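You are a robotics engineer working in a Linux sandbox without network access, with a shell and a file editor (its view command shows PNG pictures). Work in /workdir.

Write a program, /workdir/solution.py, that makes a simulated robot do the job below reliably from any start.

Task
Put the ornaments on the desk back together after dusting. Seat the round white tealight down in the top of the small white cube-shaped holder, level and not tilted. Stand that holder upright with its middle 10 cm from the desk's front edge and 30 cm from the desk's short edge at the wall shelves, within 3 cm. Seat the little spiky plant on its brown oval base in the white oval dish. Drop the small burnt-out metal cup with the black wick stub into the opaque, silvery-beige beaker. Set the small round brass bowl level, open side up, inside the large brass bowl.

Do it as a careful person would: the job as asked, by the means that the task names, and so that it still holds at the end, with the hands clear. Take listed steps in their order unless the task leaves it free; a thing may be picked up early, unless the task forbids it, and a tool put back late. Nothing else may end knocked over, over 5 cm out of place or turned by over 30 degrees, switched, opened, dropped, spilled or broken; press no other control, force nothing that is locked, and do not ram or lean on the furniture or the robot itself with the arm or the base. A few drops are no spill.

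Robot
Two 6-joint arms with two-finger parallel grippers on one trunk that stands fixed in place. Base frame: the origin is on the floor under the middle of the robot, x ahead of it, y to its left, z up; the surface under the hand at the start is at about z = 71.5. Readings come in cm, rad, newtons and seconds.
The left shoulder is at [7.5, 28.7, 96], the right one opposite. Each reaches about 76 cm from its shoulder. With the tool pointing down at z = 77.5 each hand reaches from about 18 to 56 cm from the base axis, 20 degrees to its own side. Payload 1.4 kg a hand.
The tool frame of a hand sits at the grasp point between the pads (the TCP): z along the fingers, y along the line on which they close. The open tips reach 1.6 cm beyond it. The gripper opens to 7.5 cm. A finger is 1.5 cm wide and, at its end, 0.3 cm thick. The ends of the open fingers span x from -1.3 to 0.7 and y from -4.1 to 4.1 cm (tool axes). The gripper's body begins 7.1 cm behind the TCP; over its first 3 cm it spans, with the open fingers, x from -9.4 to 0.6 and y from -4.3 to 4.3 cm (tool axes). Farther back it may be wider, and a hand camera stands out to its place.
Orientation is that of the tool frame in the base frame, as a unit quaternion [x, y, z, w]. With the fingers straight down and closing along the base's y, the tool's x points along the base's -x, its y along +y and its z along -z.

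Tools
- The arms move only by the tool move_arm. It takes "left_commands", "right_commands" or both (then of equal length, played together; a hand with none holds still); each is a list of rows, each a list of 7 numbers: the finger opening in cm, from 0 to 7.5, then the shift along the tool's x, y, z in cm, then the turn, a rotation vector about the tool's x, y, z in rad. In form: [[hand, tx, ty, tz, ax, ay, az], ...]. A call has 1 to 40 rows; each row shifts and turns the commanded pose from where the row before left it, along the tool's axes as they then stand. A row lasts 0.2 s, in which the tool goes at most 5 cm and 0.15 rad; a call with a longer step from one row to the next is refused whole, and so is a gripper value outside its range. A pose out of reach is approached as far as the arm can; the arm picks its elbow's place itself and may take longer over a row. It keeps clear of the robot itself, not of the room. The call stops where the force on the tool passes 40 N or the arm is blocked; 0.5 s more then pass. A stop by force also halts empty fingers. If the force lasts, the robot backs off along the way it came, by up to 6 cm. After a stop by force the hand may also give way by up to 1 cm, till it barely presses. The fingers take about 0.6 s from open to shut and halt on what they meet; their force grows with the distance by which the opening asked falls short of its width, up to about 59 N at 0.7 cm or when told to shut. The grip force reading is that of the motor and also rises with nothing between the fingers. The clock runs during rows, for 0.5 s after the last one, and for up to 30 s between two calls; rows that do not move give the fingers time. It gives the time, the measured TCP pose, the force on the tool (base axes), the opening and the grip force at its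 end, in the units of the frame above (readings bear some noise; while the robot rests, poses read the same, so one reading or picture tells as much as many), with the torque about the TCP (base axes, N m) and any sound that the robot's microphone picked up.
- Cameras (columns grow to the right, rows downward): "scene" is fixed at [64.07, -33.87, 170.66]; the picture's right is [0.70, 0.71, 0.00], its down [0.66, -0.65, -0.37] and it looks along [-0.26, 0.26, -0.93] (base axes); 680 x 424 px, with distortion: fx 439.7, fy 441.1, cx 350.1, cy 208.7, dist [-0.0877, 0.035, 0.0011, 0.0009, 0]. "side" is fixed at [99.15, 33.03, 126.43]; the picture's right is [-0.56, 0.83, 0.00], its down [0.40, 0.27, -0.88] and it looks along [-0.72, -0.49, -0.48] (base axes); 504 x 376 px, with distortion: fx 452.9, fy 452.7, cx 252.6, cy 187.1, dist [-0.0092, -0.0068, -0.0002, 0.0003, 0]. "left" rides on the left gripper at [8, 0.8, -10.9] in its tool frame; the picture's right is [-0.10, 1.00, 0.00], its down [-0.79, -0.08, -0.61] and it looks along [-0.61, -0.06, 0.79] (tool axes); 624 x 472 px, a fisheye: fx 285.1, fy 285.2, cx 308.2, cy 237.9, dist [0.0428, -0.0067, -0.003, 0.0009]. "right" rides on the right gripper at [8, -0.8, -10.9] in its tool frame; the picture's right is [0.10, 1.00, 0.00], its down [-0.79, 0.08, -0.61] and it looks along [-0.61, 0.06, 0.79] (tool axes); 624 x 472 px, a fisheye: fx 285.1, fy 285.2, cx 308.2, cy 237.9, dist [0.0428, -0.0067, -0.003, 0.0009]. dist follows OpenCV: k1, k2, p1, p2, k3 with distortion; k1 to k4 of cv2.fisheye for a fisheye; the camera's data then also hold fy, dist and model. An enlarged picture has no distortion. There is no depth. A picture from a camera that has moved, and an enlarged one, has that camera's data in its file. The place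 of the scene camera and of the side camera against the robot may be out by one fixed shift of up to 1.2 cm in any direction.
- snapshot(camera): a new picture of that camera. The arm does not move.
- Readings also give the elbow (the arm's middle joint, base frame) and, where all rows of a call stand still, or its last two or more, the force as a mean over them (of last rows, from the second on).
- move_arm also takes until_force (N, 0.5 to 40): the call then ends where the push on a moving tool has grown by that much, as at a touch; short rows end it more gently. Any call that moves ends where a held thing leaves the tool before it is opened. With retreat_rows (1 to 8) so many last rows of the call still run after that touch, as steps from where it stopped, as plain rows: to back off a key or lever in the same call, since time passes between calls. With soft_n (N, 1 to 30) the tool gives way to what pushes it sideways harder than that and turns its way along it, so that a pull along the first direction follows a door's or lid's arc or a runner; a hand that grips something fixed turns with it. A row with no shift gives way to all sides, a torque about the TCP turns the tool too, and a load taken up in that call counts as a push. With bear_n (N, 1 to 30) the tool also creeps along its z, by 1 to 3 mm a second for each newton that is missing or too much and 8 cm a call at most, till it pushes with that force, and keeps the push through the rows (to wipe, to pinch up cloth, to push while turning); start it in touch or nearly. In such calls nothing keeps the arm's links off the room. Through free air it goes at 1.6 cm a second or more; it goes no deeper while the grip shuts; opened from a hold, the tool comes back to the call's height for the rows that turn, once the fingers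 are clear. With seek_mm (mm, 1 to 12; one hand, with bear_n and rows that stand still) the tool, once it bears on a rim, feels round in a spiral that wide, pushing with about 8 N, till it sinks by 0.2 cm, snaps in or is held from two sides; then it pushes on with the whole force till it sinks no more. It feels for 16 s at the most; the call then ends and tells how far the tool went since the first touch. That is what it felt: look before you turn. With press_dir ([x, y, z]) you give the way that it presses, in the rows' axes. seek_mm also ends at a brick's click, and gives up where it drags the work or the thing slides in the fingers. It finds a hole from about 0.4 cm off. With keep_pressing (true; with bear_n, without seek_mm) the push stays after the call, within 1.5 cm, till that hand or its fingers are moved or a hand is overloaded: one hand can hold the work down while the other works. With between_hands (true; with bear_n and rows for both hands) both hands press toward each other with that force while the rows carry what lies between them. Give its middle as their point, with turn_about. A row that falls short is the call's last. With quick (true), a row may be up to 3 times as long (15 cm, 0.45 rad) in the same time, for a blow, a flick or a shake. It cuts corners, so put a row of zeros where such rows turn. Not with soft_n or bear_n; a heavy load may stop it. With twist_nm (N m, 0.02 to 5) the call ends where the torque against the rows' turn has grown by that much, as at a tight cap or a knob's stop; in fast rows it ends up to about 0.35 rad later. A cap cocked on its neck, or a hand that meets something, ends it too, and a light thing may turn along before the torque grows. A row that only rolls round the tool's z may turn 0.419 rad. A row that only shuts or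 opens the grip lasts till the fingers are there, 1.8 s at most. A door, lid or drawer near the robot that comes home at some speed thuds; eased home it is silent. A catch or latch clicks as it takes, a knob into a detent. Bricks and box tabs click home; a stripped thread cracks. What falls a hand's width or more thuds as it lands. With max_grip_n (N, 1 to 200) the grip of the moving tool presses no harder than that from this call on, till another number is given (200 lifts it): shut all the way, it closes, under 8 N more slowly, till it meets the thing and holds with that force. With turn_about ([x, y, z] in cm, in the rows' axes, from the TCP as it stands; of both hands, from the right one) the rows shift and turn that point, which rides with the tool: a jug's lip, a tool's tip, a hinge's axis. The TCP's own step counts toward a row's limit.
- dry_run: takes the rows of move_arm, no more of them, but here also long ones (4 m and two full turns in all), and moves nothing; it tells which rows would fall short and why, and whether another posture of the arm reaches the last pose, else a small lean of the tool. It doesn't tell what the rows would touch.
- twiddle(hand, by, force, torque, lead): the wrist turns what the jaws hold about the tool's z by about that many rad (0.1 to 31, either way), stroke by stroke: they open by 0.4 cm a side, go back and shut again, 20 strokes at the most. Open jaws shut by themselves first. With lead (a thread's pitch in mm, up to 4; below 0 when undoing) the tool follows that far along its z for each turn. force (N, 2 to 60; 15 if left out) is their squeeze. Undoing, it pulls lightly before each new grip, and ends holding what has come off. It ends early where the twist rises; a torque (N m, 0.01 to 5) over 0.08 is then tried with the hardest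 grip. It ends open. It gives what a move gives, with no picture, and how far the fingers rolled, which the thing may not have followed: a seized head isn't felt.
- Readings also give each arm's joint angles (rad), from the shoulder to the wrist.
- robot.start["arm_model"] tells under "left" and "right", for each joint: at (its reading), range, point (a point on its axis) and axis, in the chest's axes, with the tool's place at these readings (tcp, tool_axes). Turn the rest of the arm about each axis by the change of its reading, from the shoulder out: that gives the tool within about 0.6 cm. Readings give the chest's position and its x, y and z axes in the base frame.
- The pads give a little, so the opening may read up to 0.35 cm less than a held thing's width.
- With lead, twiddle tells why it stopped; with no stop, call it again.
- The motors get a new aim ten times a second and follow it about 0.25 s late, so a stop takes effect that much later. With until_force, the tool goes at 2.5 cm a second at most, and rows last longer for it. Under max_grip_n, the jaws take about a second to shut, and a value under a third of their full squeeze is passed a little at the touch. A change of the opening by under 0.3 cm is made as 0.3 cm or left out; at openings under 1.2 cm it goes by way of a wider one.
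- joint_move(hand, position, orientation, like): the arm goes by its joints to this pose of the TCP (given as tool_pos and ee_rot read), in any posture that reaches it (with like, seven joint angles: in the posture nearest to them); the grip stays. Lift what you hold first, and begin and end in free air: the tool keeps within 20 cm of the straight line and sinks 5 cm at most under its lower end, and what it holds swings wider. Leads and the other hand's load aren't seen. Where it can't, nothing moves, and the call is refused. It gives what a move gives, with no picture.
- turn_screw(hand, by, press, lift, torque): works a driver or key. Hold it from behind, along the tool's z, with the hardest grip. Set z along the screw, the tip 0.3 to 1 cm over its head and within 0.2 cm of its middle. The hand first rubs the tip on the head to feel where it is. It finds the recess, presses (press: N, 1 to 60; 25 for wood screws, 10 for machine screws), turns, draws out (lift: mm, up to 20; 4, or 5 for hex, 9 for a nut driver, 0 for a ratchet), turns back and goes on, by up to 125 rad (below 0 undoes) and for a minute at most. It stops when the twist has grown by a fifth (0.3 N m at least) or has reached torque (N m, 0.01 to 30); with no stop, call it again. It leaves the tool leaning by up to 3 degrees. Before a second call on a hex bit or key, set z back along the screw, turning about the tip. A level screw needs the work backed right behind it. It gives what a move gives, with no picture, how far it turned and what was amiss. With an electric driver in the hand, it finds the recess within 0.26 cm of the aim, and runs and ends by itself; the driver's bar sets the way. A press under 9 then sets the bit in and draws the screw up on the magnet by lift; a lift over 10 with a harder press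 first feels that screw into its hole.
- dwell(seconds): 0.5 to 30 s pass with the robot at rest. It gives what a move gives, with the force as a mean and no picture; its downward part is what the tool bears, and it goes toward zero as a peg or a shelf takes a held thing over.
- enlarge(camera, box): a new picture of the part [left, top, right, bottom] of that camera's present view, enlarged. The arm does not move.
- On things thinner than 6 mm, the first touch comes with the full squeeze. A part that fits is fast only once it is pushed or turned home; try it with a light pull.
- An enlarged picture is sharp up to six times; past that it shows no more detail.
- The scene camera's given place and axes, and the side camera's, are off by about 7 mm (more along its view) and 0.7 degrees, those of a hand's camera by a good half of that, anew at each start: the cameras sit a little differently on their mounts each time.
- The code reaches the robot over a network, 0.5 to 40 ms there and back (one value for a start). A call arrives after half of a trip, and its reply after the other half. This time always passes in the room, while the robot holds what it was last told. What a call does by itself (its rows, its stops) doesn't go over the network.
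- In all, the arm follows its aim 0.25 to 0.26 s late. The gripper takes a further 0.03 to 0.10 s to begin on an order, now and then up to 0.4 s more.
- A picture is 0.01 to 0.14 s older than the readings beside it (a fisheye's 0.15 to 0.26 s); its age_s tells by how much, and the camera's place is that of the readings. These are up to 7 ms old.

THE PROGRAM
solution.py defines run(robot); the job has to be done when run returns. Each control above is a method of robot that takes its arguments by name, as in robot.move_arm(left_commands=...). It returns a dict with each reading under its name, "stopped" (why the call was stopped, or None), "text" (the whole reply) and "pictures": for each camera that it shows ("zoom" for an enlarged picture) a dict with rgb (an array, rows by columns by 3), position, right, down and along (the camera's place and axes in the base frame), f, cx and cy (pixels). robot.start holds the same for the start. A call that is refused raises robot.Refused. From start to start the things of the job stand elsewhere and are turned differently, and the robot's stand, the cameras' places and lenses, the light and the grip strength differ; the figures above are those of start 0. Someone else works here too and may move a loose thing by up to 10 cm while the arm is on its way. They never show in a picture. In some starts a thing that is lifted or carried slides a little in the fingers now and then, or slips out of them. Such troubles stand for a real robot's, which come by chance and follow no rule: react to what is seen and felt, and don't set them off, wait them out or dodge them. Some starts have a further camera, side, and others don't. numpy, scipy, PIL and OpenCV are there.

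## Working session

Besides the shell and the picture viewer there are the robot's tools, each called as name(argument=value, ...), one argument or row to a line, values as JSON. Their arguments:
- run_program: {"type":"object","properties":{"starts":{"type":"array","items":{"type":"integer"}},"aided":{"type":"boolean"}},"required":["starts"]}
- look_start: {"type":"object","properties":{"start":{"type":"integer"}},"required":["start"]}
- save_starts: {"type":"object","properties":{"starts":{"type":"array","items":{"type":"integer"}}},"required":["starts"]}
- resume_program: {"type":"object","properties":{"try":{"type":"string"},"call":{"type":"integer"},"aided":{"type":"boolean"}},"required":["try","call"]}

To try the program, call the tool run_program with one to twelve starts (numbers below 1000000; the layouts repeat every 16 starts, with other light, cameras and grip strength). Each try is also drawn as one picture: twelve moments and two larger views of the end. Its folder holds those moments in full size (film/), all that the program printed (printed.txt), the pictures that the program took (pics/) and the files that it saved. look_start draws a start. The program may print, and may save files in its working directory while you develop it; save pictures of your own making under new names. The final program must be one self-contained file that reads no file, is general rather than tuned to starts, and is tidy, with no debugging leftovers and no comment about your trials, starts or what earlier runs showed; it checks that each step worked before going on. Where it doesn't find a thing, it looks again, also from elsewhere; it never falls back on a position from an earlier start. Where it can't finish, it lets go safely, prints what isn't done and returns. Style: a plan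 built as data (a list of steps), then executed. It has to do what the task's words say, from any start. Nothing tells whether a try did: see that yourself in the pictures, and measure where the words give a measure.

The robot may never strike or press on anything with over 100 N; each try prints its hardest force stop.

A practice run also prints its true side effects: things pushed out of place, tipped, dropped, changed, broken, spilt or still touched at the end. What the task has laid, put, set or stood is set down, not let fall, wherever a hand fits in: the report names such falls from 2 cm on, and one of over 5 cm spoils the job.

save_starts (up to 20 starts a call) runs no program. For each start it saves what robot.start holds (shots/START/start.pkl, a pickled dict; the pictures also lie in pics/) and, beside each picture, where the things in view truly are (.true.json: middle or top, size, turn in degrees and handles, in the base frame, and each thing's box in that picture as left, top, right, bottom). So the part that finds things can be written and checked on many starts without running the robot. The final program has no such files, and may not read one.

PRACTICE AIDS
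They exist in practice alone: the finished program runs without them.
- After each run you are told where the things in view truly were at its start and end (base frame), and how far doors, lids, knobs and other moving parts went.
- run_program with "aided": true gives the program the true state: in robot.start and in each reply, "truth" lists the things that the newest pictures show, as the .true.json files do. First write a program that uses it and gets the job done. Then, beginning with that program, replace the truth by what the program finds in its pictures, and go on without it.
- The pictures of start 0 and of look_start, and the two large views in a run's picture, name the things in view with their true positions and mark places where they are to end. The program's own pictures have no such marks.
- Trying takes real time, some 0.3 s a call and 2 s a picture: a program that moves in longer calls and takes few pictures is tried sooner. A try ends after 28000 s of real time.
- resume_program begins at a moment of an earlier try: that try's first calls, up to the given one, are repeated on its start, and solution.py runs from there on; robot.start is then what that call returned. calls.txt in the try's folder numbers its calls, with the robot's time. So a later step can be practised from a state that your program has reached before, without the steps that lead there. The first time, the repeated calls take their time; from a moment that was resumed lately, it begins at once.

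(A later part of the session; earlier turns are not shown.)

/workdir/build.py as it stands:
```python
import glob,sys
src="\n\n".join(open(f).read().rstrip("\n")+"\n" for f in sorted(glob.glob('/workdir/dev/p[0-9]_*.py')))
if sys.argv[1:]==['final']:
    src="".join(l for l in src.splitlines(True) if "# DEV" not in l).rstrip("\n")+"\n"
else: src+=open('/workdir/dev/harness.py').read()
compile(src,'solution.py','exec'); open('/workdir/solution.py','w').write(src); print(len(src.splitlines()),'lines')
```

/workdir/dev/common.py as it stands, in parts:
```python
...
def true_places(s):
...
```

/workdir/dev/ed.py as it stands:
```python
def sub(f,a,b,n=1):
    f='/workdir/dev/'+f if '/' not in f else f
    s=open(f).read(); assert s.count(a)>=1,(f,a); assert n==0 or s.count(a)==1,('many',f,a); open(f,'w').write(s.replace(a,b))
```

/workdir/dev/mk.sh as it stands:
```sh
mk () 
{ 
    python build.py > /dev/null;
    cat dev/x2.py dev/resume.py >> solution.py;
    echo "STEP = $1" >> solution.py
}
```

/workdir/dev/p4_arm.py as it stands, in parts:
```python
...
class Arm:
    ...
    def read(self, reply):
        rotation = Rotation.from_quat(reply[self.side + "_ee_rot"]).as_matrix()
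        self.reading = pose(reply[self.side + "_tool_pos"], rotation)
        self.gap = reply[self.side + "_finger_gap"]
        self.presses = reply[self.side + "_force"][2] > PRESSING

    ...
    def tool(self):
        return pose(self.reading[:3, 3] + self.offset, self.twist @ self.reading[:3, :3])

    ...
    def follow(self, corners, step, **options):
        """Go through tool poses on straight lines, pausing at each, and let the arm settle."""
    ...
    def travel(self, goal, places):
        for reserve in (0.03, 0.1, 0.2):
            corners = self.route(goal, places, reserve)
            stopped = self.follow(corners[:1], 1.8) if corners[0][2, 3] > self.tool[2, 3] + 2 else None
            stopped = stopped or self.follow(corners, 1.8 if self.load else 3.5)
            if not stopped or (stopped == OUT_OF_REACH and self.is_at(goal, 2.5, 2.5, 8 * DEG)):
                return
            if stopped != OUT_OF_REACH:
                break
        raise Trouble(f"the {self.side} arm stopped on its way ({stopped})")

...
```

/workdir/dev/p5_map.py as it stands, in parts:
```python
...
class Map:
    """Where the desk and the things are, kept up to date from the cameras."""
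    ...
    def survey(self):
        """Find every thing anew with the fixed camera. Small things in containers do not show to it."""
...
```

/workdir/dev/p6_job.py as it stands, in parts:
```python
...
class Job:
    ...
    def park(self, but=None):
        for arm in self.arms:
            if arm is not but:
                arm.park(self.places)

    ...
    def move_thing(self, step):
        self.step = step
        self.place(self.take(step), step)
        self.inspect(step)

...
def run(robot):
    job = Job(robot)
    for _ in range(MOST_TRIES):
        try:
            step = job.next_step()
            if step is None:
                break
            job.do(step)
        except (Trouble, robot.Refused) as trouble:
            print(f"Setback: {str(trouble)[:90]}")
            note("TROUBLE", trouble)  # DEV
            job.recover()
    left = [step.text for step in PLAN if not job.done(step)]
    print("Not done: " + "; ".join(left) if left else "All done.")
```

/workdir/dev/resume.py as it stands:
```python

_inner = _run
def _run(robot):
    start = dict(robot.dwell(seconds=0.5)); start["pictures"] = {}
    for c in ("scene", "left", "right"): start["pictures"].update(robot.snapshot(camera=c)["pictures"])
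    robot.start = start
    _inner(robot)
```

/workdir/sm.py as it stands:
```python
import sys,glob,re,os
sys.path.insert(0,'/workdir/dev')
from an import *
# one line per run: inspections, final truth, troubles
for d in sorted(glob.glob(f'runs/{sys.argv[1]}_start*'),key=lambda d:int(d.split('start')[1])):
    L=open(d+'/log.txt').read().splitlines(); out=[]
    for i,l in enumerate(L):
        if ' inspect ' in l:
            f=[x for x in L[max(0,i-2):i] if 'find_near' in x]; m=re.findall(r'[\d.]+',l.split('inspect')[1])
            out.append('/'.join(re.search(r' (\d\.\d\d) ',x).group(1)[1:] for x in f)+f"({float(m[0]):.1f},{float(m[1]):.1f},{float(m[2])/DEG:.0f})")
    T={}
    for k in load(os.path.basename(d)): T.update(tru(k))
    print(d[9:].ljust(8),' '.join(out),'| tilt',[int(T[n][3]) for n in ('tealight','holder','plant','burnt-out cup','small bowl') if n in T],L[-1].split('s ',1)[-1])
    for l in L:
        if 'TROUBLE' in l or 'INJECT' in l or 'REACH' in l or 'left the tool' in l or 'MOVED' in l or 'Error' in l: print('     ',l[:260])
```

```bash
cd /workdir && grep -l "left the tool" runs/*/log.txt; for r in 018_start79 010_start35; do grep -B9 -A3 "left the tool" runs/$r/log.txt | cut -c1-190 | grep -v -e locate -e drift | head -30; grep -v "^Setback" runs/$r/printed.txt | tail -3; done
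```

```text
runs/008_start5/log.txt
runs/010_start35/log.txt
runs/013_start35/log.txt
runs/016_start51/log.txt
runs/016_start57/log.txt
runs/016_start58/log.txt
runs/016_start59/log.txt
runs/016_start60/log.txt
runs/016_start61/log.txt
runs/018_start79/log.txt
runs/018_start82/log.txt
#223 344s close_in 13 [0.01 0.11 0.07] 0.17
   m224 r n=1 g=0.0 d=[0. 0. 0.] pos=[36.89, -15.97, 76.87] F=[-1.3, -0.9, 2.2] gap=0.46 gf=55.2   
   m226 r n=9 g=0.0 d=[-0.38 -1.08 -2.77] pos=[35.76, -16.21, 78.46] F=[-0.1, 0.7, -4.9] gap=0.46 gf=54.4   
#227 348s load small bowl [0.93 0.88] [ 0.79 -4.62  7.94] yaw -144 tilt 155.4
   m228 r n=9 g=0.0 d=[-0.87 -2.92 -8.47] pos=[35.9, -16.26, 88.03] F=[0.1, -0.8, -0.6] gap=0.0 gf=42.4 stopped in row 7 (right hand): the held thing left the tool; the commanded pose is now
#228 351s TROUBLE the right arm stopped on its way (stopped in row 7 (right hand): the held thing left the tool; the commanded pose is now the measured one)
   m229 r n=3 g=0.0 d=[0. 0. 0.] pos=[35.91, -16.27, 88.03] F=[-0.7, 0.7, -1.0] gap=0.0 gf=42.7   
   m230 r n=1 g=1.6 d=[0. 0. 0.] pos=[35.9, -16.25, 88.03] F=[-0.2, 1.3, -0.6] gap=1.59 gf=0.0   
   m231 r n=9 g=1.6 d=[-0.63 -0.65 -5.35] pos=[35.06, -15.74, 92.79] F=[-0.5, -0.3, -2.5] gap=1.59 gf=0.0   
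Not done: set the small bowl in the large bowl
#166 272s close_in 13 [ 0.13 -0.23  0.  ] 0.24
   m167 r n=1 g=0.0 d=[0. 0. 0.] pos=[33.92, -16.28, 76.87] F=[0.6, 2.2, 1.8] gap=0.44 gf=58.0  
   m169 r n=7 g=0.0 d=[-0.37 -1.09 -2.77] pos=[33.39, -16.37, 78.75] F=[0.6, -0.7, -4.8] gap=0.44 gf=57.6  
#170 276s load small bowl [0.89 0.84 0.84] [ 0.85 -4.62  7.75] yaw -172 tilt 155.7
   m171 r n=26 g=0.0 d=[ -8.66 -14.23   5.32] pos=[33.26, -16.36, 85.12] F=[-1.1, -2.1, -0.8] gap=0.0 gf=44.4 stopped in row 5 (right hand): the held thing left the tool; the commanded pose 
#171 277s TROUBLE the right arm stopped on its way (stopped in row 5 (right hand): the held thing left the tool; the commanded pose is now the measured one)
   m172 r n=3 g=0.0 d=[0. 0. 0.] pos=[33.27, -16.39, 85.1] F=[0.6, -0.2, 0.0] gap=0.0 gf=44.4  
   m173 r n=1 g=1.6 d=[0. 0. 0.] pos=[33.28, -16.41, 85.1] F=[0.1, 0.8, -0.1] gap=1.6 gf=0.1  
   m174 r n=9 g=1.6 d=[-0.55 -0.71 -5.34] pos=[32.75, -15.22, 89.84] F=[0.0, -1.5, -1.3] gap=1.6 gf=0.0  
--
#188 305s close_in 13 [0.01 0.09 0.05] 1.01
   m189 r n=1 g=0.0 d=[0. 0. 0.] pos=[34.31, -28.23, 76.44] F=[3.7, -2.1, 0.4] gap=0.24 gf=58.1  
   m191 r n=7 g=0.0 d=[-0.37  1.11 -2.76] pos=[33.93, -28.58, 78.33] F=[-1.3, -0.1, -3.4] gap=0.24 gf=57.7  
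#192 309s load small bowl [0.83 0.80 0.80] [0.46 4.55 7.77] yaw -173 tilt 155.5
   m193 r n=27 g=0.0 d=[-12.5    9.08   3.46] pos=[34.15, -28.58, 86.08] F=[-1.3, 0.1, -2.9] gap=0.0 gf=36.0 stopped in row 6 (right hand): the held thing left the tool; the commanded pose i
#193 310s TROUBLE the right arm stopped on its way (stopped in row 6 (right hand): the held thing left the tool; the commanded pose is now the measured one)
   m194 r n=3 g=0.0 d=[0. 0. 0.] pos=[34.16, -28.59, 86.05] F=[-0.2, -0.1, 0.0] gap=0.0 gf=35.9  
   m195 r n=1 g=1.6 d=[0. 0. 0.] pos=[34.16, -28.62, 86.05] F=[-0.8, 0.0, -0.5] gap=1.6 gf=0.1  
   m196 r n=9 g=1.6 d=[-0.64  0.7  -5.33] pos=[34.31, -29.6, 90.93] F=[-0.4, 1.1, -2.0] gap=1.6 gf=0.0  
All done.
```

```bash
cd /workdir && for r in 008_start5 013_start35 018_start82; do echo $r; grep -B5 -A1 "^   m.*left the tool" runs/$r/log.txt | cut -c1-150 | grep -v -e locate -e drift -e TROUBLE| head -24; tail -1 runs/$r/printed.txt; done; grep -h "side effects" -r runs/*/printed.txt | head
```

```text
008_start5
   m31 l n=7 g=0.0 d=[-0.77  0.02 -2.9 ] pos=[45.8, 11.2, 76.23] F=[4.2, -2.7, -5.2] gap=3.67 gf=13.8  
#32 37s load tealight 0.67 0.73 [ 0.57 -0.04  2.61] yaw 81 tilt 163.8
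   m33 l n=18 g=0.0 d=[-11.19 -14.44  -4.53] pos=[39.64, 4.64, 83.37] F=[-1.1, 0.8, 0.0] gap=1.99 gf=0.1 stopped in row 11 (left hand): the held thing
[False, True, True, True, False]
013_start35
   m198 r n=9 g=0.0 d=[-0.43 -1.08 -2.77] pos=[33.23, -16.42, 78.84] F=[-0.3, -1.3, -3.5] gap=0.44 gf=47.3  
#199 296s load small bowl [0.89 0.85 0.85] [ 1.12 -4.52  8.05] yaw -173 tilt 154.6
   m200 r n=24 g=0.0 d=[ -9.74 -16.87  -1.12] pos=[33.04, -16.37, 87.99] F=[0.4, 0.6, -0.1] gap=0.0 gf=44.5 stopped in row 7 (right hand): the held th
All done.
018_start82
#142 242s load plant [0.27 0.22 0.20 0.21 0.23 0.21 0.15 0.12 0.14] [-0.54  0.25  4.38] yaw 3 tilt 171.3
#142 242s close_in 13 [-1.01  0.85 -1.53] 2.31
   m143 l n=3 g=0.0 d=[0. 0. 0.] pos=[51.94, 12.02, 79.19] F=[-2.7, 0.2, 4.7] gap=5.56 gf=27.4   
   m144 l n=6 g=0.0 d=[ 0.7  -0.75 -5.28] pos=[49.53, 13.58, 80.74] F=[0.2, 0.5, 0.7] gap=1.96 gf=0.1 stopped in row 5 (left hand): the held thing lef
   m145 l n=1 g=6.9 d=[0. 0. 0.] pos=[49.55, 13.62, 80.75] F=[0.0, -0.4, 0.0] gap=6.9 gf=0.0   
Not done: seat the plant in the oval dish
```

```bash
cd /workdir && grep -n "survey large" runs/018_start79/log.txt runs/013_start35/log.txt | cut -c1-80; grep -B2 "^#2[01][0-9].*survey large" runs/018_start79/log.txt | cut -c1-120;  grep -B2 "^#1[78][0-9].*survey large" runs/013_start35/log.txt | cut -c1-120
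cat > dev/x2.py <<'E'

_watch = Map.watch_load
def _watch2(self, arm, view):
    _watch(self, arm, view); name = next(iter(arm.load))
    t = [t for t in _STATE["truth"] if t["name"] == {"plant": "air plant", "small bowl": "small metal bowl"}[name]][0]
    print(f"[{_STATE['t']:.0f}s tilt {t['tilt']} hang {arm.tool[2,3]-t['centre'][2]:.1f} gap {arm.gap}]", end=" ")
Map.watch_load = _watch2
def _run(robot):
    job = Job(robot); job.park(); job.map.survey()
    job.move_thing(STEP)
E
source dev/mk.sh; mk 'replace(PLAN[4], grips=grips((0, -6.5, 3.0), (-0.1, 0, 1.3), (16, 22), lean=24) + grips((0, 6.5, 3.0), (-0.1, 0, 1.3), (16, 22), lean=-24), leeway=0.7)'
```

```text
runs/018_start79/log.txt:3:#11 9s survey large bowl 0.78 [ 63.65 -23.58  71.5 ] 
runs/018_start79/log.txt:11:#11 9s survey large bowl 0.94 [ 63.66 -23.06  71.5 ]
runs/018_start79/log.txt:95:#73 98s survey large bowl 0.94 [ 63.66 -23.06  71.5 
runs/018_start79/log.txt:158:#113 164s survey large bowl 0.94 [ 63.66 -23.06  71
runs/018_start79/log.txt:233:#159 241s survey large bowl 0.94 [ 63.66 -23.06  71
runs/018_start79/log.txt:303:#208 315s survey large bowl 0.94 [ 63.66 -23.06  71
runs/018_start79/log.txt:352:#241 361s survey large bowl 0.94 [ 63.66 -23.07  71
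runs/018_start79/log.txt:411:#287 431s survey large bowl 0.94 [ 63.66 -23.06  71
runs/018_start79/log.txt:500:#353 542s survey large bowl 0.94 [ 63.66 -23.07  71
runs/018_start79/log.txt:559:#399 612s survey large bowl 0.94 [ 63.66 -23.06  71
runs/018_start79/log.txt:648:#465 724s survey large bowl 0.94 [ 63.66 -23.06  71
runs/018_start79/log.txt:657:#474 724s survey large bowl 0.94 [ 63.66 -23.06  71
runs/018_start79/log.txt:666:#483 724s survey large bowl 0.94 [ 63.66 -23.06  71
runs/018_start79/log.txt:675:#492 724s survey large bowl 0.94 [ 63.66 -23.06  71
runs/013_start35/log.txt:3:#7 9s survey large bowl 0.96 [ 56.54 -24.18  71.5 ] y
runs/013_start35/log.txt:80:#59 81s survey large bowl 0.96 [ 56.54 -24.18  71.5 
runs/013_start35/log.txt:143:#95 140s survey large bowl 0.96 [ 56.54 -24.18  71.
runs/013_start35/log.txt:223:#139 205s survey large bowl 0.96 [ 56.54 -24.18  71
runs/013_start35/log.txt:293:#184 271s survey large bowl 0.95 [ 56.54 -24.17  71
runs/013_start35/log.txt:334:#209 308s survey large bowl 0.96 [ 56.54 -24.17  71
runs/013_start35/log.txt:402:#247 364s survey large bowl 0.96 [ 56.53 -24.18  71
#198 309s inspect [0.06 0.18 0.01]
   m199 r n=22 g=7.5 d=[-22.08 -42.91 -10.18] pos=[17.81, -51.75, 99.05] F=[-1.6, 2.3, -2.3] gap=7.51 gf=0.1   
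#208 315s survey large bowl 0.94 [ 63.66 -23.06  71.5 ] yaw -0 tilt 0.0
#178 265s inspect [0.16 0.09 0.02]
   m179 r n=24 g=7.5 d=[-29.07 -46.89 -18.22] pos=[17.61, -51.77, 102.05] F=[-0.6, 2.7, -2.4] gap=7.48 gf=0.1  
#184 271s survey large bowl 0.95 [ 56.54 -24.17  71.5 ] yaw -0 tilt 0.0
```

resume_program(
  try="013_start35",
  call=179,
  aided=true,
)

```text
start 35: the program ran to its end; ended at 312 s after 26 calls; force stops 0; side effects: metal bowl was dropped, not set down; small metal bowl was let fall 9 cm into its place; picture: runs/029_start35/film.png
truly, at the start (base frame, cm): tealight middle [32.1, 4.7, 72.3], turned -150.0 degrees; tealight holder top [37.1, -4.9, 75.3], turned -97.0 degrees; tealight holder middle [37.1, -4.9, 74.5], turned -97.0 degrees; desk top [71.5, -35.0, 71.5], turned -90.0 degrees; air plant middle [36.8, 20.9, 77.2], turned 154.0 degrees; white dish top [50.0, 20.0, 72.1], turned -90.0 degrees; spent tealight middle [31.1, -11.4, 72.3], turned -161.0 degrees; candle glass middle [49.9, -3.0, 76.2], turned -80.0 degrees; small metal bowl middle [35.2, -23.5, 74.2], turned -84.0 degrees; metal bowl top [58.0, -24.0, 71.9], turned -90.0 degrees; oval dish middle [50.0, 20.0, 74.3], turned -90.0 degrees; large metal bowl middle [58.0, -24.0, 75.2], turned -90.0 degrees
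truly, at the end (base frame, cm): tealight middle [39.1, 10.0, 76.1], turned 166.0 degrees; tealight holder top [39.1, 10.1, 75.3], turned -119.0 degrees; tealight holder middle [39.1, 10.1, 74.5], turned -119.0 degrees; desk top [71.5, -35.0, 71.5], turned -90.0 degrees; air plant middle [50.6, 19.7, 77.8], turned -81.0 degrees; white dish top [50.0, 20.0, 72.1], turned -90.0 degrees; spent tealight middle [49.8, -3.1, 73.1], turned -78.0 degrees; candle glass middle [49.9, -3.0, 76.2], turned -80.0 degrees; small metal bowl middle [33.1, -23.2, 74.9], turned -61.0 degrees; metal bowl top [58.0, -24.0, 71.9], turned -90.0 degrees; large metal bowl middle [58.0, -24.0, 75.2], turned -90.0 degrees; massage ball middle [66.0, -1.0, 75.2], turned -90.0 degrees; ball tray middle [66.0, 3.0, 73.0], turned -90.0 degrees; massage ball middle [66.0, 7.0, 75.2], turned -90.0 degrees; oval dish middle [50.0, 20.0, 74.3], turned -90.0 degrees; hourglass middle [73.5, -30.5, 77.7], turned -90.0 degrees
truly, parts that move: timer dial turns from 0 (shut) to 270 (open) degrees: 0 at the start, 0 to 0 on the way, 0 at the end
[310s tilt 2 hang 1.1 gap 0.44] ome_over
    arm.travel(self.hover(arm, goal(), 1.5), self.places)
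    ~~~~~~~~~~^^^^^^^^^^^^^^^^^^^^^^^^^^^^^^^^^^^^^^^^^^^
  File "solution.py", line 1045, in travel
    raise Trouble(f"the {self.side} arm stopped on its way ({stopped})")
<run_path>.Trouble: the right arm stopped on its way (stopped in row 8 (right hand): the held thing left the tool; the commanded pose is now the measured one)
```

resume_program(
  try="018_start79",
  call=199,
  aided=true,
)

```text
start 79: the program ran to its end; ended at 358 s after 28 calls; force stops 0; side effects: metal bowl was dropped, not set down; small metal bowl was let fall 7 cm into its place; picture: runs/030_start79/film.png
truly, at the start (base frame, cm): tealight middle [43.0, 12.4, 72.3], turned -98.0 degrees; tealight holder top [41.8, 1.8, 75.3], turned 22.0 degrees; tealight holder middle [41.8, 1.8, 74.5], turned 22.0 degrees; desk top [76.5, -35.0, 71.5], turned -90.0 degrees; air plant middle [38.9, 28.7, 77.2], turned 53.0 degrees; white dish top [55.9, 14.2, 72.1], turned 93.0 degrees; spent tealight middle [45.4, -7.4, 72.3], turned 14.0 degrees; candle glass middle [54.7, -4.7, 76.2], turned 109.0 degrees; small metal bowl middle [41.8, -22.0, 74.2], turned -75.0 degrees; metal bowl top [63.0, -24.0, 71.9], turned -90.0 degrees; oval dish middle [55.9, 14.2, 74.3], turned 93.0 degrees
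truly, at the end (base frame, cm): tealight middle [44.5, 6.0, 76.1], turned -22.0 degrees; tealight holder top [44.5, 6.0, 75.3], turned 121.0 degrees; tealight holder middle [44.5, 6.0, 74.5], turned 121.0 degrees; desk top [76.5, -35.0, 71.5], turned -90.0 degrees; air plant middle [56.2, 14.0, 77.8], turned -78.0 degrees; white dish top [55.9, 14.2, 72.1], turned 93.0 degrees; spent tealight middle [54.5, -4.8, 73.1], turned 36.0 degrees; candle glass middle [54.7, -4.7, 76.2], turned 109.0 degrees; small metal bowl middle [44.7, -32.9, 74.3], turned -83.0 degrees; metal bowl top [63.0, -24.0, 71.9], turned -90.0 degrees; large metal bowl middle [63.0, -24.0, 75.2], turned -90.0 degrees; oval dish middle [55.9, 14.2, 74.3], turned 93.0 degrees; massage ball middle [71.0, -1.0, 75.2], turned -90.0 degrees; ball tray middle [71.0, 3.0, 73.0], turned -90.0 degrees; massage ball middle [71.0, 7.0, 75.2], turned -90.0 degrees; hourglass middle [78.5, -30.5, 77.7], turned -90.0 degrees
truly, parts that move: timer dial turns from 0 (shut) to 270 (open) degrees: 0 at the start, 0 to 0 on the way, 0 at the end
[355s tilt 0 hang 1.2 gap 0.49] ome_over
    arm.travel(self.hover(arm, goal(), 1.5), self.places)
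    ~~~~~~~~~~^^^^^^^^^^^^^^^^^^^^^^^^^^^^^^^^^^^^^^^^^^^
  File "solution.py", line 1045, in travel
    raise Trouble(f"the {self.side} arm stopped on its way ({stopped})")
<run_path>.Trouble: the right arm stopped on its way (stopped in row 8 (right hand): the held thing left the tool; the commanded pose is now the measured one)
```

```bash
cd /workdir && python - <<'E'
import sys; sys.path.insert(0,'/workdir/dev')
from ed import sub
sub('p4_arm.py','''            stopped = self.follow(corners[:1], 1.8) if corners[0][2, 3] > self.tool[2, 3] + 2 else None
            stopped = stopped or self.follow(corners, 1.8 if self.load else 3.5)''','''            lifting, crossing = (0.8, 1.8) if self.load else (1.8, 3.5)
            stopped = self.follow(corners[:1], lifting) if corners[0][2, 3] > self.tool[2, 3] + 2 else None
            stopped = stopped or self.follow(corners, crossing)''')
sub('p6_job.py','''        except (Trouble, robot.Refused) as trouble:
            print(f"Setback: {str(trouble)[:90]}")''','''        except (Trouble, robot.Refused) as trouble:
            print(f"Setback: {str(trouble)[:90]}")''')
s=open('sm.py').read()
s=s.replace("""    print(d[9:].ljust(8),""","""    goal=true_places(int(d.split('start')[1]))['desk'][:2,3]+[10,-30]
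    out.append(f"H{np.linalg.norm(T['holder'][:2]-goal):.1f}" if 'holder' in T else '')
    print(d[9:].ljust(8),""").replace("l[:260]","l[:170]")
open('sm.py','w').write(s)
E
python build.py; python sm.py 018 | grep start
```

```text
1835 lines
start76  .99(0.1,0.3,1) .81/.99(0.4,0.0,0) .50(0.7,0.2,3) .95(0.1,0.2,2) .98(0.6,0.1,1) H0.6 | tilt [0, 0, 0, 0, 0] real 1021.61 cpu 103.17
start77  .00(0.1,0.1,1) .73/.95(0.4,0.0,0) .96(0.2,0.2,1) .98(0.7,0.1,1) H0.6 | tilt [0, 0, 0, 0, 0] real 1141.23 cpu 144.60
start78  .93(0.2,0.2,2) .59/.92(0.4,0.0,0) .56(0.1,0.3,2) .99(0.3,0.2,1) .99(0.8,0.0,1) H0.6 | tilt [0, 0, 0, 0, 0] real 1092.97 cpu 105.20
start79  .99(0.2,0.2,1) .69/.99(0.5,0.0,0) .59(0.3,0.1,1) .97(0.1,0.2,1) H4.0 | tilt [0, 0, 0, 0, 0] real 2016.22 cpu 178.80
start80  .96(0.1,0.2,1) .75/.98(0.5,0.0,0) .61(0.2,0.3,2) .97(0.1,0.1,1) .98(1.4,0.0,6) H0.4 | tilt [0, 0, 0, 0, 1] real 1118.94 cpu 106.79
start81  .98(0.1,0.1,1) .73/.99(0.3,0.0,0) .58(0.1,0.0,0) .99(0.1,0.1,1) .99(0.6,0.1,1) H0.2 | tilt [0, 0, 0, 0, 0] real 1179.15 cpu 112.39
start82  .98(0.2,0.3,1) .74/.93(0.5,0.0,0) .89(0.2,0.1,1) .98(1.0,0.0,3) H0.7 | tilt [0, 0, 57, 0, 0] real 1602.00 cpu 180.60
start83  .91(0.4,0.2,2) .70/.95(0.4,0.0,0) .60(0.2,0.3,2) .98(0.2,0.2,1) .99(0.7,0.1,1) H0.4 | tilt [0, 0, 0, 0, 0] real 1169.51 cpu 105.27
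start84  .99(0.2,0.2,1) .69/.99(0.2,0.0,0) H0.4 | tilt [0, 0, 50, 0, 0] real 2265.23 cpu 247.25
start85  .92(0.1,0.2,1) .69/.97(0.7,0.0,0) .63(0.1,0.5,3) .97(0.1,0.1,1) .99(0.6,0.0,1) H0.5 | tilt [0, 0, 0, 0, 0] real 985.98 cpu 96.41
start86  .92(0.2,0.2,1) .79/.93(0.0,0.0,0) .59(0.4,0.4,5) .98(0.2,0.1,1) .99(0.4,0.1,2) H0.1 | tilt [0, 0, 0, 0, 0] real 1235.17 cpu 113.81
start87  .90(0.2,0.2,7) .63/.96(0.3,0.0,0) .61(0.1,0.3,2) .98(0.2,0.1,1) .99(0.8,0.1,2) H0.0 | tilt [0, 0, 0, 0, 0] real 1000.92 cpu 100.03
```

run_program(
  starts=[5,35,79,77,82,1012,1016,88,89,90,91,92],
  aided=true,
)

```text
start 5: the program ran to its end; ended at 387 s after 271 calls; force stops 0; side effects: none; picture: runs/031_start5/film.png
truly, at the start (base frame, cm): tealight middle [46.3, 10.5, 72.3], turned 78.0 degrees; tealight holder top [33.5, -1.5, 75.3], turned -16.0 degrees; tealight holder middle [33.5, -1.5, 74.5], turned -16.0 degrees; desk top [66.5, -35.0, 71.5], turned -90.0 degrees; air plant middle [32.0, 30.0, 77.2], turned 105.0 degrees; white dish top [44.4, 25.0, 72.1], turned -80.0 degrees; spent tealight middle [31.8, -9.5, 72.3], turned -116.0 degrees; candle glass middle [44.6, -2.1, 76.2], turned -37.0 degrees; small metal bowl middle [33.5, -30.5, 74.2], turned 89.0 degrees; metal bowl top [53.0, -24.0, 71.9], turned -90.0 degrees; oval dish middle [44.4, 25.0, 74.3], turned -80.0 degrees; large metal bowl middle [53.0, -24.0, 75.2], turned -90.0 degrees; massage ball middle [61.0, 7.0, 75.2], turned -90.0 degrees; massage ball middle [61.0, -1.0, 75.2], turned -90.0 degrees; dumbbell middle [64.0, 20.0, 74.1], turned 5.0 degrees; ball tray middle [61.0, 3.0, 73.0], turned -90.0 degrees
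truly, at the end (base frame, cm): tealight middle [34.2, 9.9, 76.1], turned -4.0 degrees; tealight holder top [34.1, 9.9, 75.3], turned -28.0 degrees; tealight holder middle [34.1, 9.9, 74.5], turned -28.0 degrees; desk top [66.5, -35.0, 71.5], turned -90.0 degrees; air plant middle [44.3, 25.2, 77.8], turned 99.0 degrees; spent tealight middle [44.5, -2.1, 73.1], turned -57.0 degrees; candle glass middle [44.6, -2.1, 76.2], turned -37.0 degrees; small metal bowl middle [53.8, -23.9, 74.6], turned 56.0 degrees; metal bowl top [52.9, -24.0, 71.9], turned -89.0 degrees; timer dial middle [35.4, -76.6, 75.9], turned to 0.0 degrees (shut 0.0, open 270.0); stretch timer middle [35.0, -80.0, 73.3], turned -90.0 degrees; start key middle [33.7, -84.5, 75.1], slid to -0.0 (shut 0.0, open 0.2)
truly, parts that move: timer dial turns from 0 (shut) to 270 (open) degrees: 0 at the start, 0 to 0 on the way, 0 at the end; start key slides from 0 (shut) to 2 (open) mm: -0 at the start, -0 to -0 on the way, -0 at the end
All done.

start 35: the program ran to its end; ended at 432 s after 273 calls; force stops 0; side effects: none; picture: runs/031_start35/film.png
truly, at the start (base frame, cm): tealight middle [32.1, 4.7, 72.3], turned -150.0 degrees; tealight holder top [37.1, -4.9, 75.3], turned -97.0 degrees; tealight holder middle [37.1, -4.9, 74.5], turned -97.0 degrees; desk top [71.5, -35.0, 71.5], turned -90.0 degrees; air plant middle [36.8, 20.9, 77.2], turned 154.0 degrees; white dish top [50.0, 20.0, 72.1], turned -90.0 degrees; spent tealight middle [31.1, -11.4, 72.3], turned -161.0 degrees; candle glass middle [49.9, -3.0, 76.2], turned -80.0 degrees; small metal bowl middle [35.2, -23.5, 74.2], turned -84.0 degrees; metal bowl top [58.0, -24.0, 71.9], turned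 -90.0 degrees; oval dish middle [50.0, 20.0, 74.3], turned -90.0 degrees; large metal bowl middle [58.0, -24.0, 75.2], turned -90.0 degrees
truly, at the end (base frame, cm): tealight middle [39.1, 9.5, 76.1], turned 149.0 degrees; tealight holder top [39.2, 9.5, 75.3], turned 45.0 degrees; tealight holder middle [39.2, 9.5, 74.5], turned 45.0 degrees; desk top [71.5, -35.0, 71.5], turned -90.0 degrees; air plant middle [50.2, 20.0, 77.8], turned -89.0 degrees; white dish top [50.0, 20.0, 72.1], turned -90.0 degrees; spent tealight middle [49.8, -3.1, 73.1], turned -86.0 degrees; candle glass middle [49.9, -3.0, 76.2], turned -80.0 degrees; small metal bowl middle [58.9, -23.8, 74.6], turned -17.0 degrees; metal bowl top [58.0, -24.0, 71.9], turned -90.0 degrees; timer dial middle [40.4, -76.6, 75.9], turned to 0.0 degrees (shut 0.0, open 270.0); stretch timer middle [40.0, -80.0, 73.3], turned -90.0 degrees; start key middle [38.7, -84.5, 75.1], slid to -0.0 (shut 0.0, open 0.2)
truly, parts that move: timer dial turns from 0 (shut) to 270 (open) degrees: 0 at the start, 0 to 0 on the way, 0 at the end; start key slides from 0 (shut) to 2 (open) mm: -0 at the start, -0 to -0 on the way, -0 at the end
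All done.

start 79: the program ran to its end; ended at 385 s after 257 calls; force stops 0; side effects: none; picture: runs/031_start79/film.png
truly, at the start (base frame, cm): tealight middle [43.0, 12.4, 72.3], turned -98.0 degrees; tealight holder top [41.8, 1.8, 75.3], turned 22.0 degrees; tealight holder middle [41.8, 1.8, 74.5], turned 22.0 degrees; desk top [76.5, -35.0, 71.5], turned -90.0 degrees; air plant middle [38.9, 28.7, 77.2], turned 53.0 degrees; white dish top [55.9, 14.2, 72.1], turned 93.0 degrees; spent tealight middle [45.4, -7.4, 72.3], turned 14.0 degrees; candle glass middle [54.7, -4.7, 76.2], turned 109.0 degrees; small metal bowl middle [41.8, -22.0, 74.2], turned -75.0 degrees; metal bowl top [63.0, -24.0, 71.9], turned -90.0 degrees; oval dish middle [55.9, 14.2, 74.3], turned 93.0 degrees
truly, at the end (base frame, cm): tealight middle [44.1, 10.1, 76.1], turned -30.0 degrees; tealight holder top [44.0, 9.9, 75.3], turned 105.0 degrees; tealight holder middle [44.0, 9.9, 74.5], turned 105.0 degrees; desk top [76.5, -35.0, 71.5], turned -90.0 degrees; air plant middle [55.3, 13.8, 77.8], turned -81.0 degrees; spent tealight middle [54.5, -4.9, 73.1], turned 27.0 degrees; candle glass middle [54.7, -4.7, 76.2], turned 109.0 degrees; small metal bowl middle [63.6, -23.9, 74.6], turned -19.0 degrees; metal bowl top [63.0, -24.0, 71.9], turned -90.0 degrees; timer dial middle [45.4, -76.6, 75.9], turned to 0.0 degrees (shut 0.0, open 270.0)
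truly, parts that move: timer dial turns from 0 (shut) to 270 (open) degrees: 0 at the start, 0 to 0 on the way, 0 at the end
All done.

start 77: the program ran to its end; ended at 397 s after 261 calls; force stops 0; side effects: none; picture: runs/031_start77/film.png
truly, at the start (base frame, cm): tealight middle [43.8, -4.3, 72.3], turned 103.0 degrees; tealight holder top [37.3, 6.5, 75.3], turned 90.0 degrees; tealight holder middle [37.3, 6.5, 74.5], turned 90.0 degrees; desk top [76.5, -35.0, 71.5], turned -90.0 degrees; air plant middle [42.0, 27.2, 77.2], turned -141.0 degrees; white dish top [55.0, 20.0, 72.1], turned -90.0 degrees; spent tealight middle [36.6, -3.3, 72.3], turned -5.0 degrees; candle glass middle [56.1, 1.0, 76.2], turned -76.0 degrees; small metal bowl middle [42.5, -24.0, 74.2], turned -90.0 degrees; metal bowl top [63.0, -24.0, 71.9], turned -90.0 degrees; oval dish middle [55.0, 20.0, 74.3], turned -90.0 degrees; large metal bowl middle [63.0, -24.0, 75.2], turned -90.0 degrees
truly, at the end (base frame, cm): tealight middle [44.7, 9.5, 76.1], turned 58.0 degrees; tealight holder top [44.8, 9.4, 75.3], turned 61.0 degrees; tealight holder middle [44.8, 9.4, 74.5], turned 61.0 degrees; desk top [76.5, -35.0, 71.5], turned -90.0 degrees; air plant middle [55.3, 19.8, 77.8], turned -92.0 degrees; spent tealight middle [56.1, 1.2, 73.1], turned -28.0 degrees; candle glass middle [56.1, 1.0, 76.2], turned -76.0 degrees; small metal bowl middle [63.7, -24.0, 74.6], turned -38.0 degrees; metal bowl top [63.0, -24.0, 71.9], turned -90.0 degrees; timer dial middle [45.4, -76.6, 75.9], turned to 0.0 degrees (shut 0.0, open 270.0)
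truly, parts that move: timer dial turns from 0 (shut) to 270 (open) degrees: 0 at the start, 0 to 0 on the way, 0 at the end
All done.

start 82: the program ran to its end; ended at 371 s after 230 calls; force stops 0; side effects: none; picture: runs/031_start82/film.png
truly, at the start (base frame, cm): tealight middle [42.0, -10.5, 72.3], turned 64.0 degrees; tealight holder top [39.6, -3.7, 75.3], turned 178.0 degrees; tealight holder middle [39.6, -3.7, 74.5], turned 178.0 degrees; desk top [71.5, -35.0, 71.5], turned -90.0 degrees; air plant middle [33.4, 30.6, 77.2], turned 90.0 degrees; white dish top [51.3, 12.9, 72.1], turned 92.0 degrees; spent tealight middle [35.6, -12.5, 72.3], turned -100.0 degrees; candle glass middle [54.1, -3.8, 76.2], turned 7.0 degrees; small metal bowl middle [36.5, -33.0, 74.2], turned 6.0 degrees; metal bowl top [58.0, -24.0, 71.9], turned -90.0 degrees; oval dish middle [51.3, 12.9, 74.3], turned 92.0 degrees; large metal bowl middle [58.0, -24.0, 75.2], turned -90.0 degrees
truly, at the end (base frame, cm): tealight middle [39.8, 9.9, 76.1], turned 10.0 degrees; tealight holder top [39.7, 9.8, 75.3], turned -166.0 degrees; tealight holder middle [39.7, 9.8, 74.5], turned -166.0 degrees; desk top [71.5, -35.0, 71.5], turned -90.0 degrees; air plant middle [51.2, 12.7, 77.8], turned -95.0 degrees; spent tealight middle [54.0, -3.8, 73.1], turned -32.0 degrees; candle glass middle [54.1, -3.8, 76.2], turned 7.0 degrees; small metal bowl middle [58.7, -24.2, 74.6], turned 74.0 degrees; metal bowl top [58.0, -24.0, 71.9], turned -90.0 degrees; timer dial middle [40.4, -76.6, 75.9], turned to 0.0 degrees (shut 0.0, open 270.0); stretch timer middle [40.0, -80.0, 73.3], turned -90.0 degrees
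truly, parts that move: timer dial turns from 0 (shut) to 270 (open) degrees: 0 at the start, 0 to 0 on the way, 0 at the end
All done.

start 1012: the program ran to its end; ended at 392 s after 258 calls; force stops 0; side effects: none; picture: runs/031_start1012/film.png
truly, at the start (base frame, cm): tealight middle [53.2, 9.7, 72.3], turned 179.0 degrees; tealight holder top [40.4, 4.1, 75.3], turned -3.0 degrees; tealight holder middle [40.4, 4.1, 74.5], turned -3.0 degrees; desk top [71.5, -30.0, 71.5], turned -90.0 degrees; air plant middle [35.2, 28.4, 77.2], turned -17.0 degrees; white dish top [49.6, 29.4, 72.1], turned -98.0 degrees; spent tealight middle [37.9, -3.2, 72.3], turned -2.0 degrees; candle glass middle [50.5, -1.0, 76.2], turned -87.0 degrees; small metal bowl middle [35.6, -18.6, 74.2], turned -175.0 degrees; metal bowl top [57.8, -18.1, 71.9], turned 178.0 degrees; oval dish middle [49.6, 29.4, 74.3], turned -98.0 degrees; large metal bowl middle [57.8, -18.1, 75.2], turned 178.0 degrees; massage ball middle [66.0, 12.0, 75.2], turned -90.0 degrees; dumbbell middle [69.0, 25.0, 74.1], turned 5.0 degrees
truly, at the end (base frame, cm): tealight middle [39.0, 14.7, 76.1], turned 133.0 degrees; tealight holder top [38.8, 14.9, 75.3], turned -1.0 degrees; tealight holder middle [38.8, 14.9, 74.5], turned -1.0 degrees; desk top [71.5, -30.0, 71.5], turned -90.0 degrees; air plant middle [49.8, 30.1, 77.8], turned 78.0 degrees; spent tealight middle [50.5, -1.1, 73.1], turned 31.0 degrees; candle glass middle [50.5, -1.0, 76.2], turned -87.0 degrees; small metal bowl middle [58.4, -18.3, 74.6], turned 120.0 degrees; metal bowl top [57.8, -18.1, 71.9], turned 178.0 degrees; timer dial middle [40.4, -71.6, 75.9], turned to 0.0 degrees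 (shut 0.0, open 270.0); stretch timer middle [40.0, -75.0, 73.3], turned -90.0 degrees; start key middle [38.7, -79.5, 75.1], slid to -0.0 (shut 0.0, open 0.2)
truly, parts that move: timer dial turns from 0 (shut) to 270 (open) degrees: 0 at the start, 0 to 0 on the way, 0 at the end; start key slides from 0 (shut) to 2 (open) mm: -0 at the start, -0 to -0 on the way, -0 at the end
All done.

start 1016: the program ran to its end; ended at 518 s after 353 calls; force stops 0; side effects: none; picture: runs/031_start1016/film.png
truly, at the start (base frame, cm): tealight middle [56.2, 16.5, 72.3], turned -69.0 degrees; tealight holder top [43.9, 3.5, 75.3], turned -22.0 degrees; tealight holder middle [43.9, 3.5, 74.5], turned -22.0 degrees; desk top [76.5, -30.0, 71.5], turned -90.0 degrees; air plant middle [38.9, 29.3, 77.2], turned -1.0 degrees; white dish top [51.7, 31.5, 72.1], turned -95.0 degrees; spent tealight middle [38.3, -7.7, 72.3], turned -14.0 degrees; candle glass middle [55.4, -0.3, 76.2], turned 33.0 degrees; small metal bowl middle [40.1, -24.3, 74.2], turned -87.0 degrees; metal bowl top [61.4, -19.2, 71.9], turned -174.0 degrees; oval dish middle [51.7, 31.5, 74.3], turned -95.0 degrees; large metal bowl middle [61.4, -19.2, 75.2], turned -174.0 degrees
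truly, at the end (base frame, cm): tealight middle [44.0, 15.0, 76.1], turned -171.0 degrees; tealight holder top [43.9, 15.0, 75.3], turned -29.0 degrees; tealight holder middle [43.9, 15.0, 74.5], turned -29.0 degrees; desk top [76.5, -30.0, 71.5], turned -90.0 degrees; air plant middle [51.8, 31.1, 77.8], turned -84.0 degrees; spent tealight middle [55.4, -0.1, 73.1], turned 62.0 degrees; candle glass middle [55.4, -0.3, 76.2], turned 33.0 degrees; small metal bowl middle [62.0, -19.0, 74.6], turned -30.0 degrees; metal bowl top [61.4, -19.2, 71.9], turned -174.0 degrees; timer dial middle [45.4, -71.6, 75.9], turned to 0.0 degrees (shut 0.0, open 270.0); stretch timer middle [45.0, -75.0, 73.3], turned -90.0 degrees; start key middle [43.7, -79.5, 75.1], slid to -0.0 (shut 0.0, open 0.2)
truly, parts that move: timer dial turns from 0 (shut) to 270 (open) degrees: 0 at the start, 0 to 0 on the way, 0 at the end; start key slides from 0 (shut) to 2 (open) mm: -0 at the start, -0 to -0 on the way, -0 at the end
Setback: there is no room or reach to place the burnt-out cup
All done.

start 88: the program ran to its end; ended at 540 s after 335 calls; force stops 0; side effects: none; picture: runs/031_start88/film.png
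truly, at the start (base frame, cm): tealight middle [56.2, 16.5, 72.3], turned -69.0 degrees; tealight holder top [43.9, 3.5, 75.3], turned -22.0 degrees; tealight holder middle [43.9, 3.5, 74.5], turned -22.0 degrees; desk top [76.5, -30.0, 71.5], turned -90.0 degrees; air plant middle [38.9, 29.3, 77.2], turned -1.0 degrees; white dish top [51.7, 31.5, 72.1], turned -95.0 degrees; spent tealight middle [38.3, -7.7, 72.3], turned -14.0 degrees; candle glass middle [55.4, -0.3, 76.2], turned 33.0 degrees; small metal bowl middle [40.1, -24.3, 74.2], turned -87.0 degrees; metal bowl top [61.4, -19.2, 71.9], turned -174.0 degrees; oval dish middle [51.7, 31.5, 74.3], turned -95.0 degrees
truly, at the end (base frame, cm): tealight middle [44.4, 15.2, 76.1], turned 43.0 degrees; tealight holder top [44.2, 15.1, 75.3], turned 151.0 degrees; tealight holder middle [44.2, 15.1, 74.5], turned 151.0 degrees; desk top [76.5, -30.0, 71.5], turned -90.0 degrees; air plant middle [52.1, 30.1, 77.8], turned -83.0 degrees; spent tealight middle [55.4, -0.4, 73.1], turned 38.0 degrees; candle glass middle [55.4, -0.3, 76.2], turned 33.0 degrees; small metal bowl middle [61.9, -19.0, 74.6], turned -28.0 degrees; metal bowl top [61.4, -19.2, 71.9], turned -174.0 degrees; timer dial middle [45.5, -71.5, 75.9], turned to 0.0 degrees (shut 0.0, open 270.0); stretch timer middle [45.0, -75.0, 73.3], turned -90.0 degrees; start key middle [43.7, -79.5, 75.1], slid to -0.0 (shut 0.0, open 0.2)
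truly, parts that move: timer dial turns from 0 (shut) to 270 (open) degrees: 0 at the start, 0 to 0 on the way, 0 at the end; start key slides from 0 (shut) to 2 (open) mm: -0 at the start, -0 to -0 on the way, -0 at the end
Setback: the hand stays 0.6 cm from its aim
All done.

start 89: the program ran to its end; ended at 386 s after 229 calls; force stops 0; side effects: none; picture: runs/031_start89/film.png
truly, at the start (base frame, cm): tealight middle [36.0, 4.9, 72.3], turned 128.0 degrees; tealight holder top [34.5, -6.8, 75.3], turned 98.0 degrees; tealight holder middle [34.5, -6.8, 74.5], turned 98.0 degrees; air plant middle [36.0, 14.5, 77.2], turned 36.0 degrees; white dish top [51.3, 21.8, 72.1], turned -90.0 degrees; spent tealight middle [31.0, -15.6, 72.3], turned -149.0 degrees; candle glass middle [52.7, -7.9, 76.2], turned 129.0 degrees; small metal bowl middle [36.2, -30.2, 74.2], turned -161.0 degrees; metal bowl top [58.0, -29.0, 71.9], turned -90.0 degrees; large metal bowl middle [58.0, -29.0, 75.2], turned -90.0 degrees; oval dish middle [51.3, 21.8, 74.3], turned -90.0 degrees; massage ball middle [66.0, -6.0, 75.2], turned -90.0 degrees
truly, at the end (base frame, cm): tealight middle [39.1, 4.7, 76.1], turned 55.0 degrees; tealight holder top [39.0, 4.9, 75.3], turned -46.0 degrees; tealight holder middle [39.0, 4.9, 74.5], turned -46.0 degrees; desk top [71.5, -40.0, 71.5], turned -90.0 degrees; air plant middle [51.5, 21.6, 77.8], turned -91.0 degrees; spent tealight middle [52.6, -7.8, 73.1], turned -80.0 degrees; candle glass middle [52.7, -7.9, 76.2], turned 129.0 degrees; small metal bowl middle [59.1, -29.1, 74.6], turned -112.0 degrees; metal bowl top [58.0, -29.0, 71.9], turned -90.0 degrees; timer dial middle [40.4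, -81.6, 75.9], turned to 0.0 degrees (shut 0.0, open 270.0)
truly, parts that move: timer dial turns from 0 (shut) to 270 (open) degrees: 0 at the start, 0 to 0 on the way, 0 at the end
All done.

start 90: the program ran to its end; ended at 368 s after 227 calls; force stops 0; side effects: none; picture: runs/031_start90/film.png
truly, at the start (base frame, cm): tealight middle [36.7, 9.3, 72.3], turned 54.0 degrees; tealight holder top [31.5, -11.9, 75.3], turned -174.0 degrees; tealight holder middle [31.5, -11.9, 74.5], turned -174.0 degrees; desk top [71.5, -35.0, 71.5], turned -90.0 degrees; air plant middle [32.9, 29.2, 77.2], turned -110.0 degrees; white dish top [50.1, 28.4, 72.1], turned -107.0 degrees; spent tealight middle [39.2, -14.0, 72.3], turned -150.0 degrees; candle glass middle [48.3, -1.7, 76.2], turned 94.0 degrees; small metal bowl middle [36.0, -34.4, 74.2], turned 86.0 degrees; metal bowl top [58.0, -24.0, 71.9], turned -90.0 degrees; large metal bowl middle [58.0, -24.0, 75.2], turned -90.0 degrees; oval dish middle [50.1, 28.4, 74.3], turned -107.0 degrees
truly, at the end (base frame, cm): tealight middle [38.6, 9.5, 76.1], turned 85.0 degrees; tealight holder top [38.6, 9.5, 75.3], turned -135.0 degrees; tealight holder middle [38.6, 9.5, 74.5], turned -135.0 degrees; desk top [71.5, -35.0, 71.5], turned -90.0 degrees; air plant middle [50.7, 28.4, 77.8], turned 72.0 degrees; white dish top [50.1, 28.4, 72.1], turned -107.0 degrees; spent tealight middle [48.1, -1.5, 73.1], turned -74.0 degrees; candle glass middle [48.3, -1.7, 76.2], turned 94.0 degrees; small metal bowl middle [58.8, -24.1, 74.6], turned 153.0 degrees; metal bowl top [58.0, -24.0, 71.9], turned -90.0 degrees; timer dial middle [40.4, -76.6, 75.9], turned to 0.0 degrees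 (shut 0.0, open 270.0); stretch timer middle [40.0, -80.0, 73.3], turned -90.0 degrees
truly, parts that move: timer dial turns from 0 (shut) to 270 (open) degrees: 0 at the start, 0 to 0 on the way, 0 at the end
All done.

start 91: the program ran to its end; ended at 697 s after 477 calls; force stops 0; side effects: none; picture: runs/031_start91/film.png
truly, at the start (base frame, cm): tealight middle [37.7, 6.6, 72.3], turned 36.0 degrees; tealight holder top [39.4, -0.9, 75.3], turned 63.0 degrees; tealight holder middle [39.4, -0.9, 74.5], turned 63.0 degrees; air plant middle [38.1, 30.1, 77.2], turned -115.0 degrees; white dish top [55.0, 20.0, 72.1], turned -90.0 degrees; spent tealight middle [36.1, -9.3, 72.3], turned 79.0 degrees; candle glass middle [50.1, -4.0, 76.2], turned 91.0 degrees; small metal bowl middle [42.5, -24.0, 74.2], turned -90.0 degrees; metal bowl top [63.0, -24.0, 71.9], turned -90.0 degrees; oval dish middle [55.0, 20.0, 74.3], turned -90.0 degrees; large metal bowl middle [63.0, -24.0, 75.2], turned -90.0 degrees
truly, at the end (base frame, cm): tealight middle [44.4, 9.5, 76.1], turned -115.0 degrees; tealight holder top [44.4, 9.4, 75.3], turned 120.0 degrees; tealight holder middle [44.4, 9.4, 74.5], turned 120.0 degrees; desk top [76.5, -35.0, 71.5], turned -90.0 degrees; air plant middle [56.2, 18.7, 76.7], turned -134.0 degrees; white dish top [55.0, 20.0, 72.1], turned -90.0 degrees; spent tealight middle [50.1, -4.1, 73.1], turned 130.0 degrees; candle glass middle [50.1, -4.0, 76.2], turned 91.0 degrees; small metal bowl middle [63.6, -23.6, 74.6], turned -37.0 degrees; metal bowl top [63.0, -24.0, 71.9], turned -90.0 degrees; timer dial middle [45.4, -76.6, 75.9], turned to 0.0 degrees (shut 0.0, open 270.0)
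truly, parts that move: timer dial turns from 0 (shut) to 270 (open) degrees: 0 at the start, 0 to 0 on the way, 0 at the end; start key slides from 0 (shut) to 2 (open) mm: -0 at the start, -0 to -0 on the way, -0 at the end; left pedal turns from 0 (shut) to 360 (open) degrees: -0 at the start, -0 to -0 on the way, -0 at the end
Setback: the left arm stopped on its way (stopped in row 6 (left hand): the held thing left the too
Setback: the plant is not found
Setback: the plant is not found
Setback: the plant is not found
Setback: the plant is still missing
Setback: the plant is still missing
Setback: the plant is still missing
Setback: the plant is still missing
Not done: seat the plant in the oval dish

start 92: the program ran to its end; ended at 394 s after 242 calls; force stops 0; side effects: none; picture: runs/031_start92/film.png
truly, at the start (base frame, cm): tealight middle [36.4, 7.8, 72.3], turned -77.0 degrees; tealight holder top [39.5, -7.9, 75.3], turned 143.0 degrees; tealight holder middle [39.5, -7.9, 74.5], turned 143.0 degrees; desk top [71.5, -40.0, 71.5], turned -90.0 degrees; air plant middle [34.8, 19.1, 77.2], turned -78.0 degrees; white dish top [51.3, 23.1, 72.1], turned 97.0 degrees; spent tealight middle [30.9, -15.6, 72.3], turned 164.0 degrees; candle glass middle [52.5, -2.9, 76.2], turned 87.0 degrees; small metal bowl middle [37.5, -29.0, 74.2], turned -90.0 degrees; metal bowl top [58.0, -29.0, 71.9], turned -90.0 degrees; large metal bowl middle [58.0, -29.0, 75.2], turned -90.0 degrees; oval dish middle [51.3, 23.1, 74.3], turned 97.0 degrees
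truly, at the end (base frame, cm): tealight middle [39.0, 4.9, 76.1], turned 131.0 degrees; tealight holder top [38.9, 4.9, 75.3], turned -151.0 degrees; tealight holder middle [38.9, 4.9, 74.5], turned -151.0 degrees; desk top [71.5, -40.0, 71.5], turned -90.0 degrees; air plant middle [51.2, 22.8, 77.8], turned -82.0 degrees; white dish top [51.3, 23.1, 72.1], turned 97.0 degrees; spent tealight middle [52.7, -3.4, 73.1], turned -125.0 degrees; candle glass middle [52.5, -2.9, 76.2], turned 87.0 degrees; small metal bowl middle [58.6, -29.2, 74.6], turned -36.0 degrees; metal bowl top [58.0, -29.0, 71.9], turned -90.0 degrees; timer dial middle [40.4, -81.6, 75.9], turned to 0.0 degrees (shut 0.0, open 270.0)
truly, parts that move: timer dial turns from 0 (shut) to 270 (open) degrees: 0 at the start, 0 to 0 on the way, 0 at the end
All done.
```

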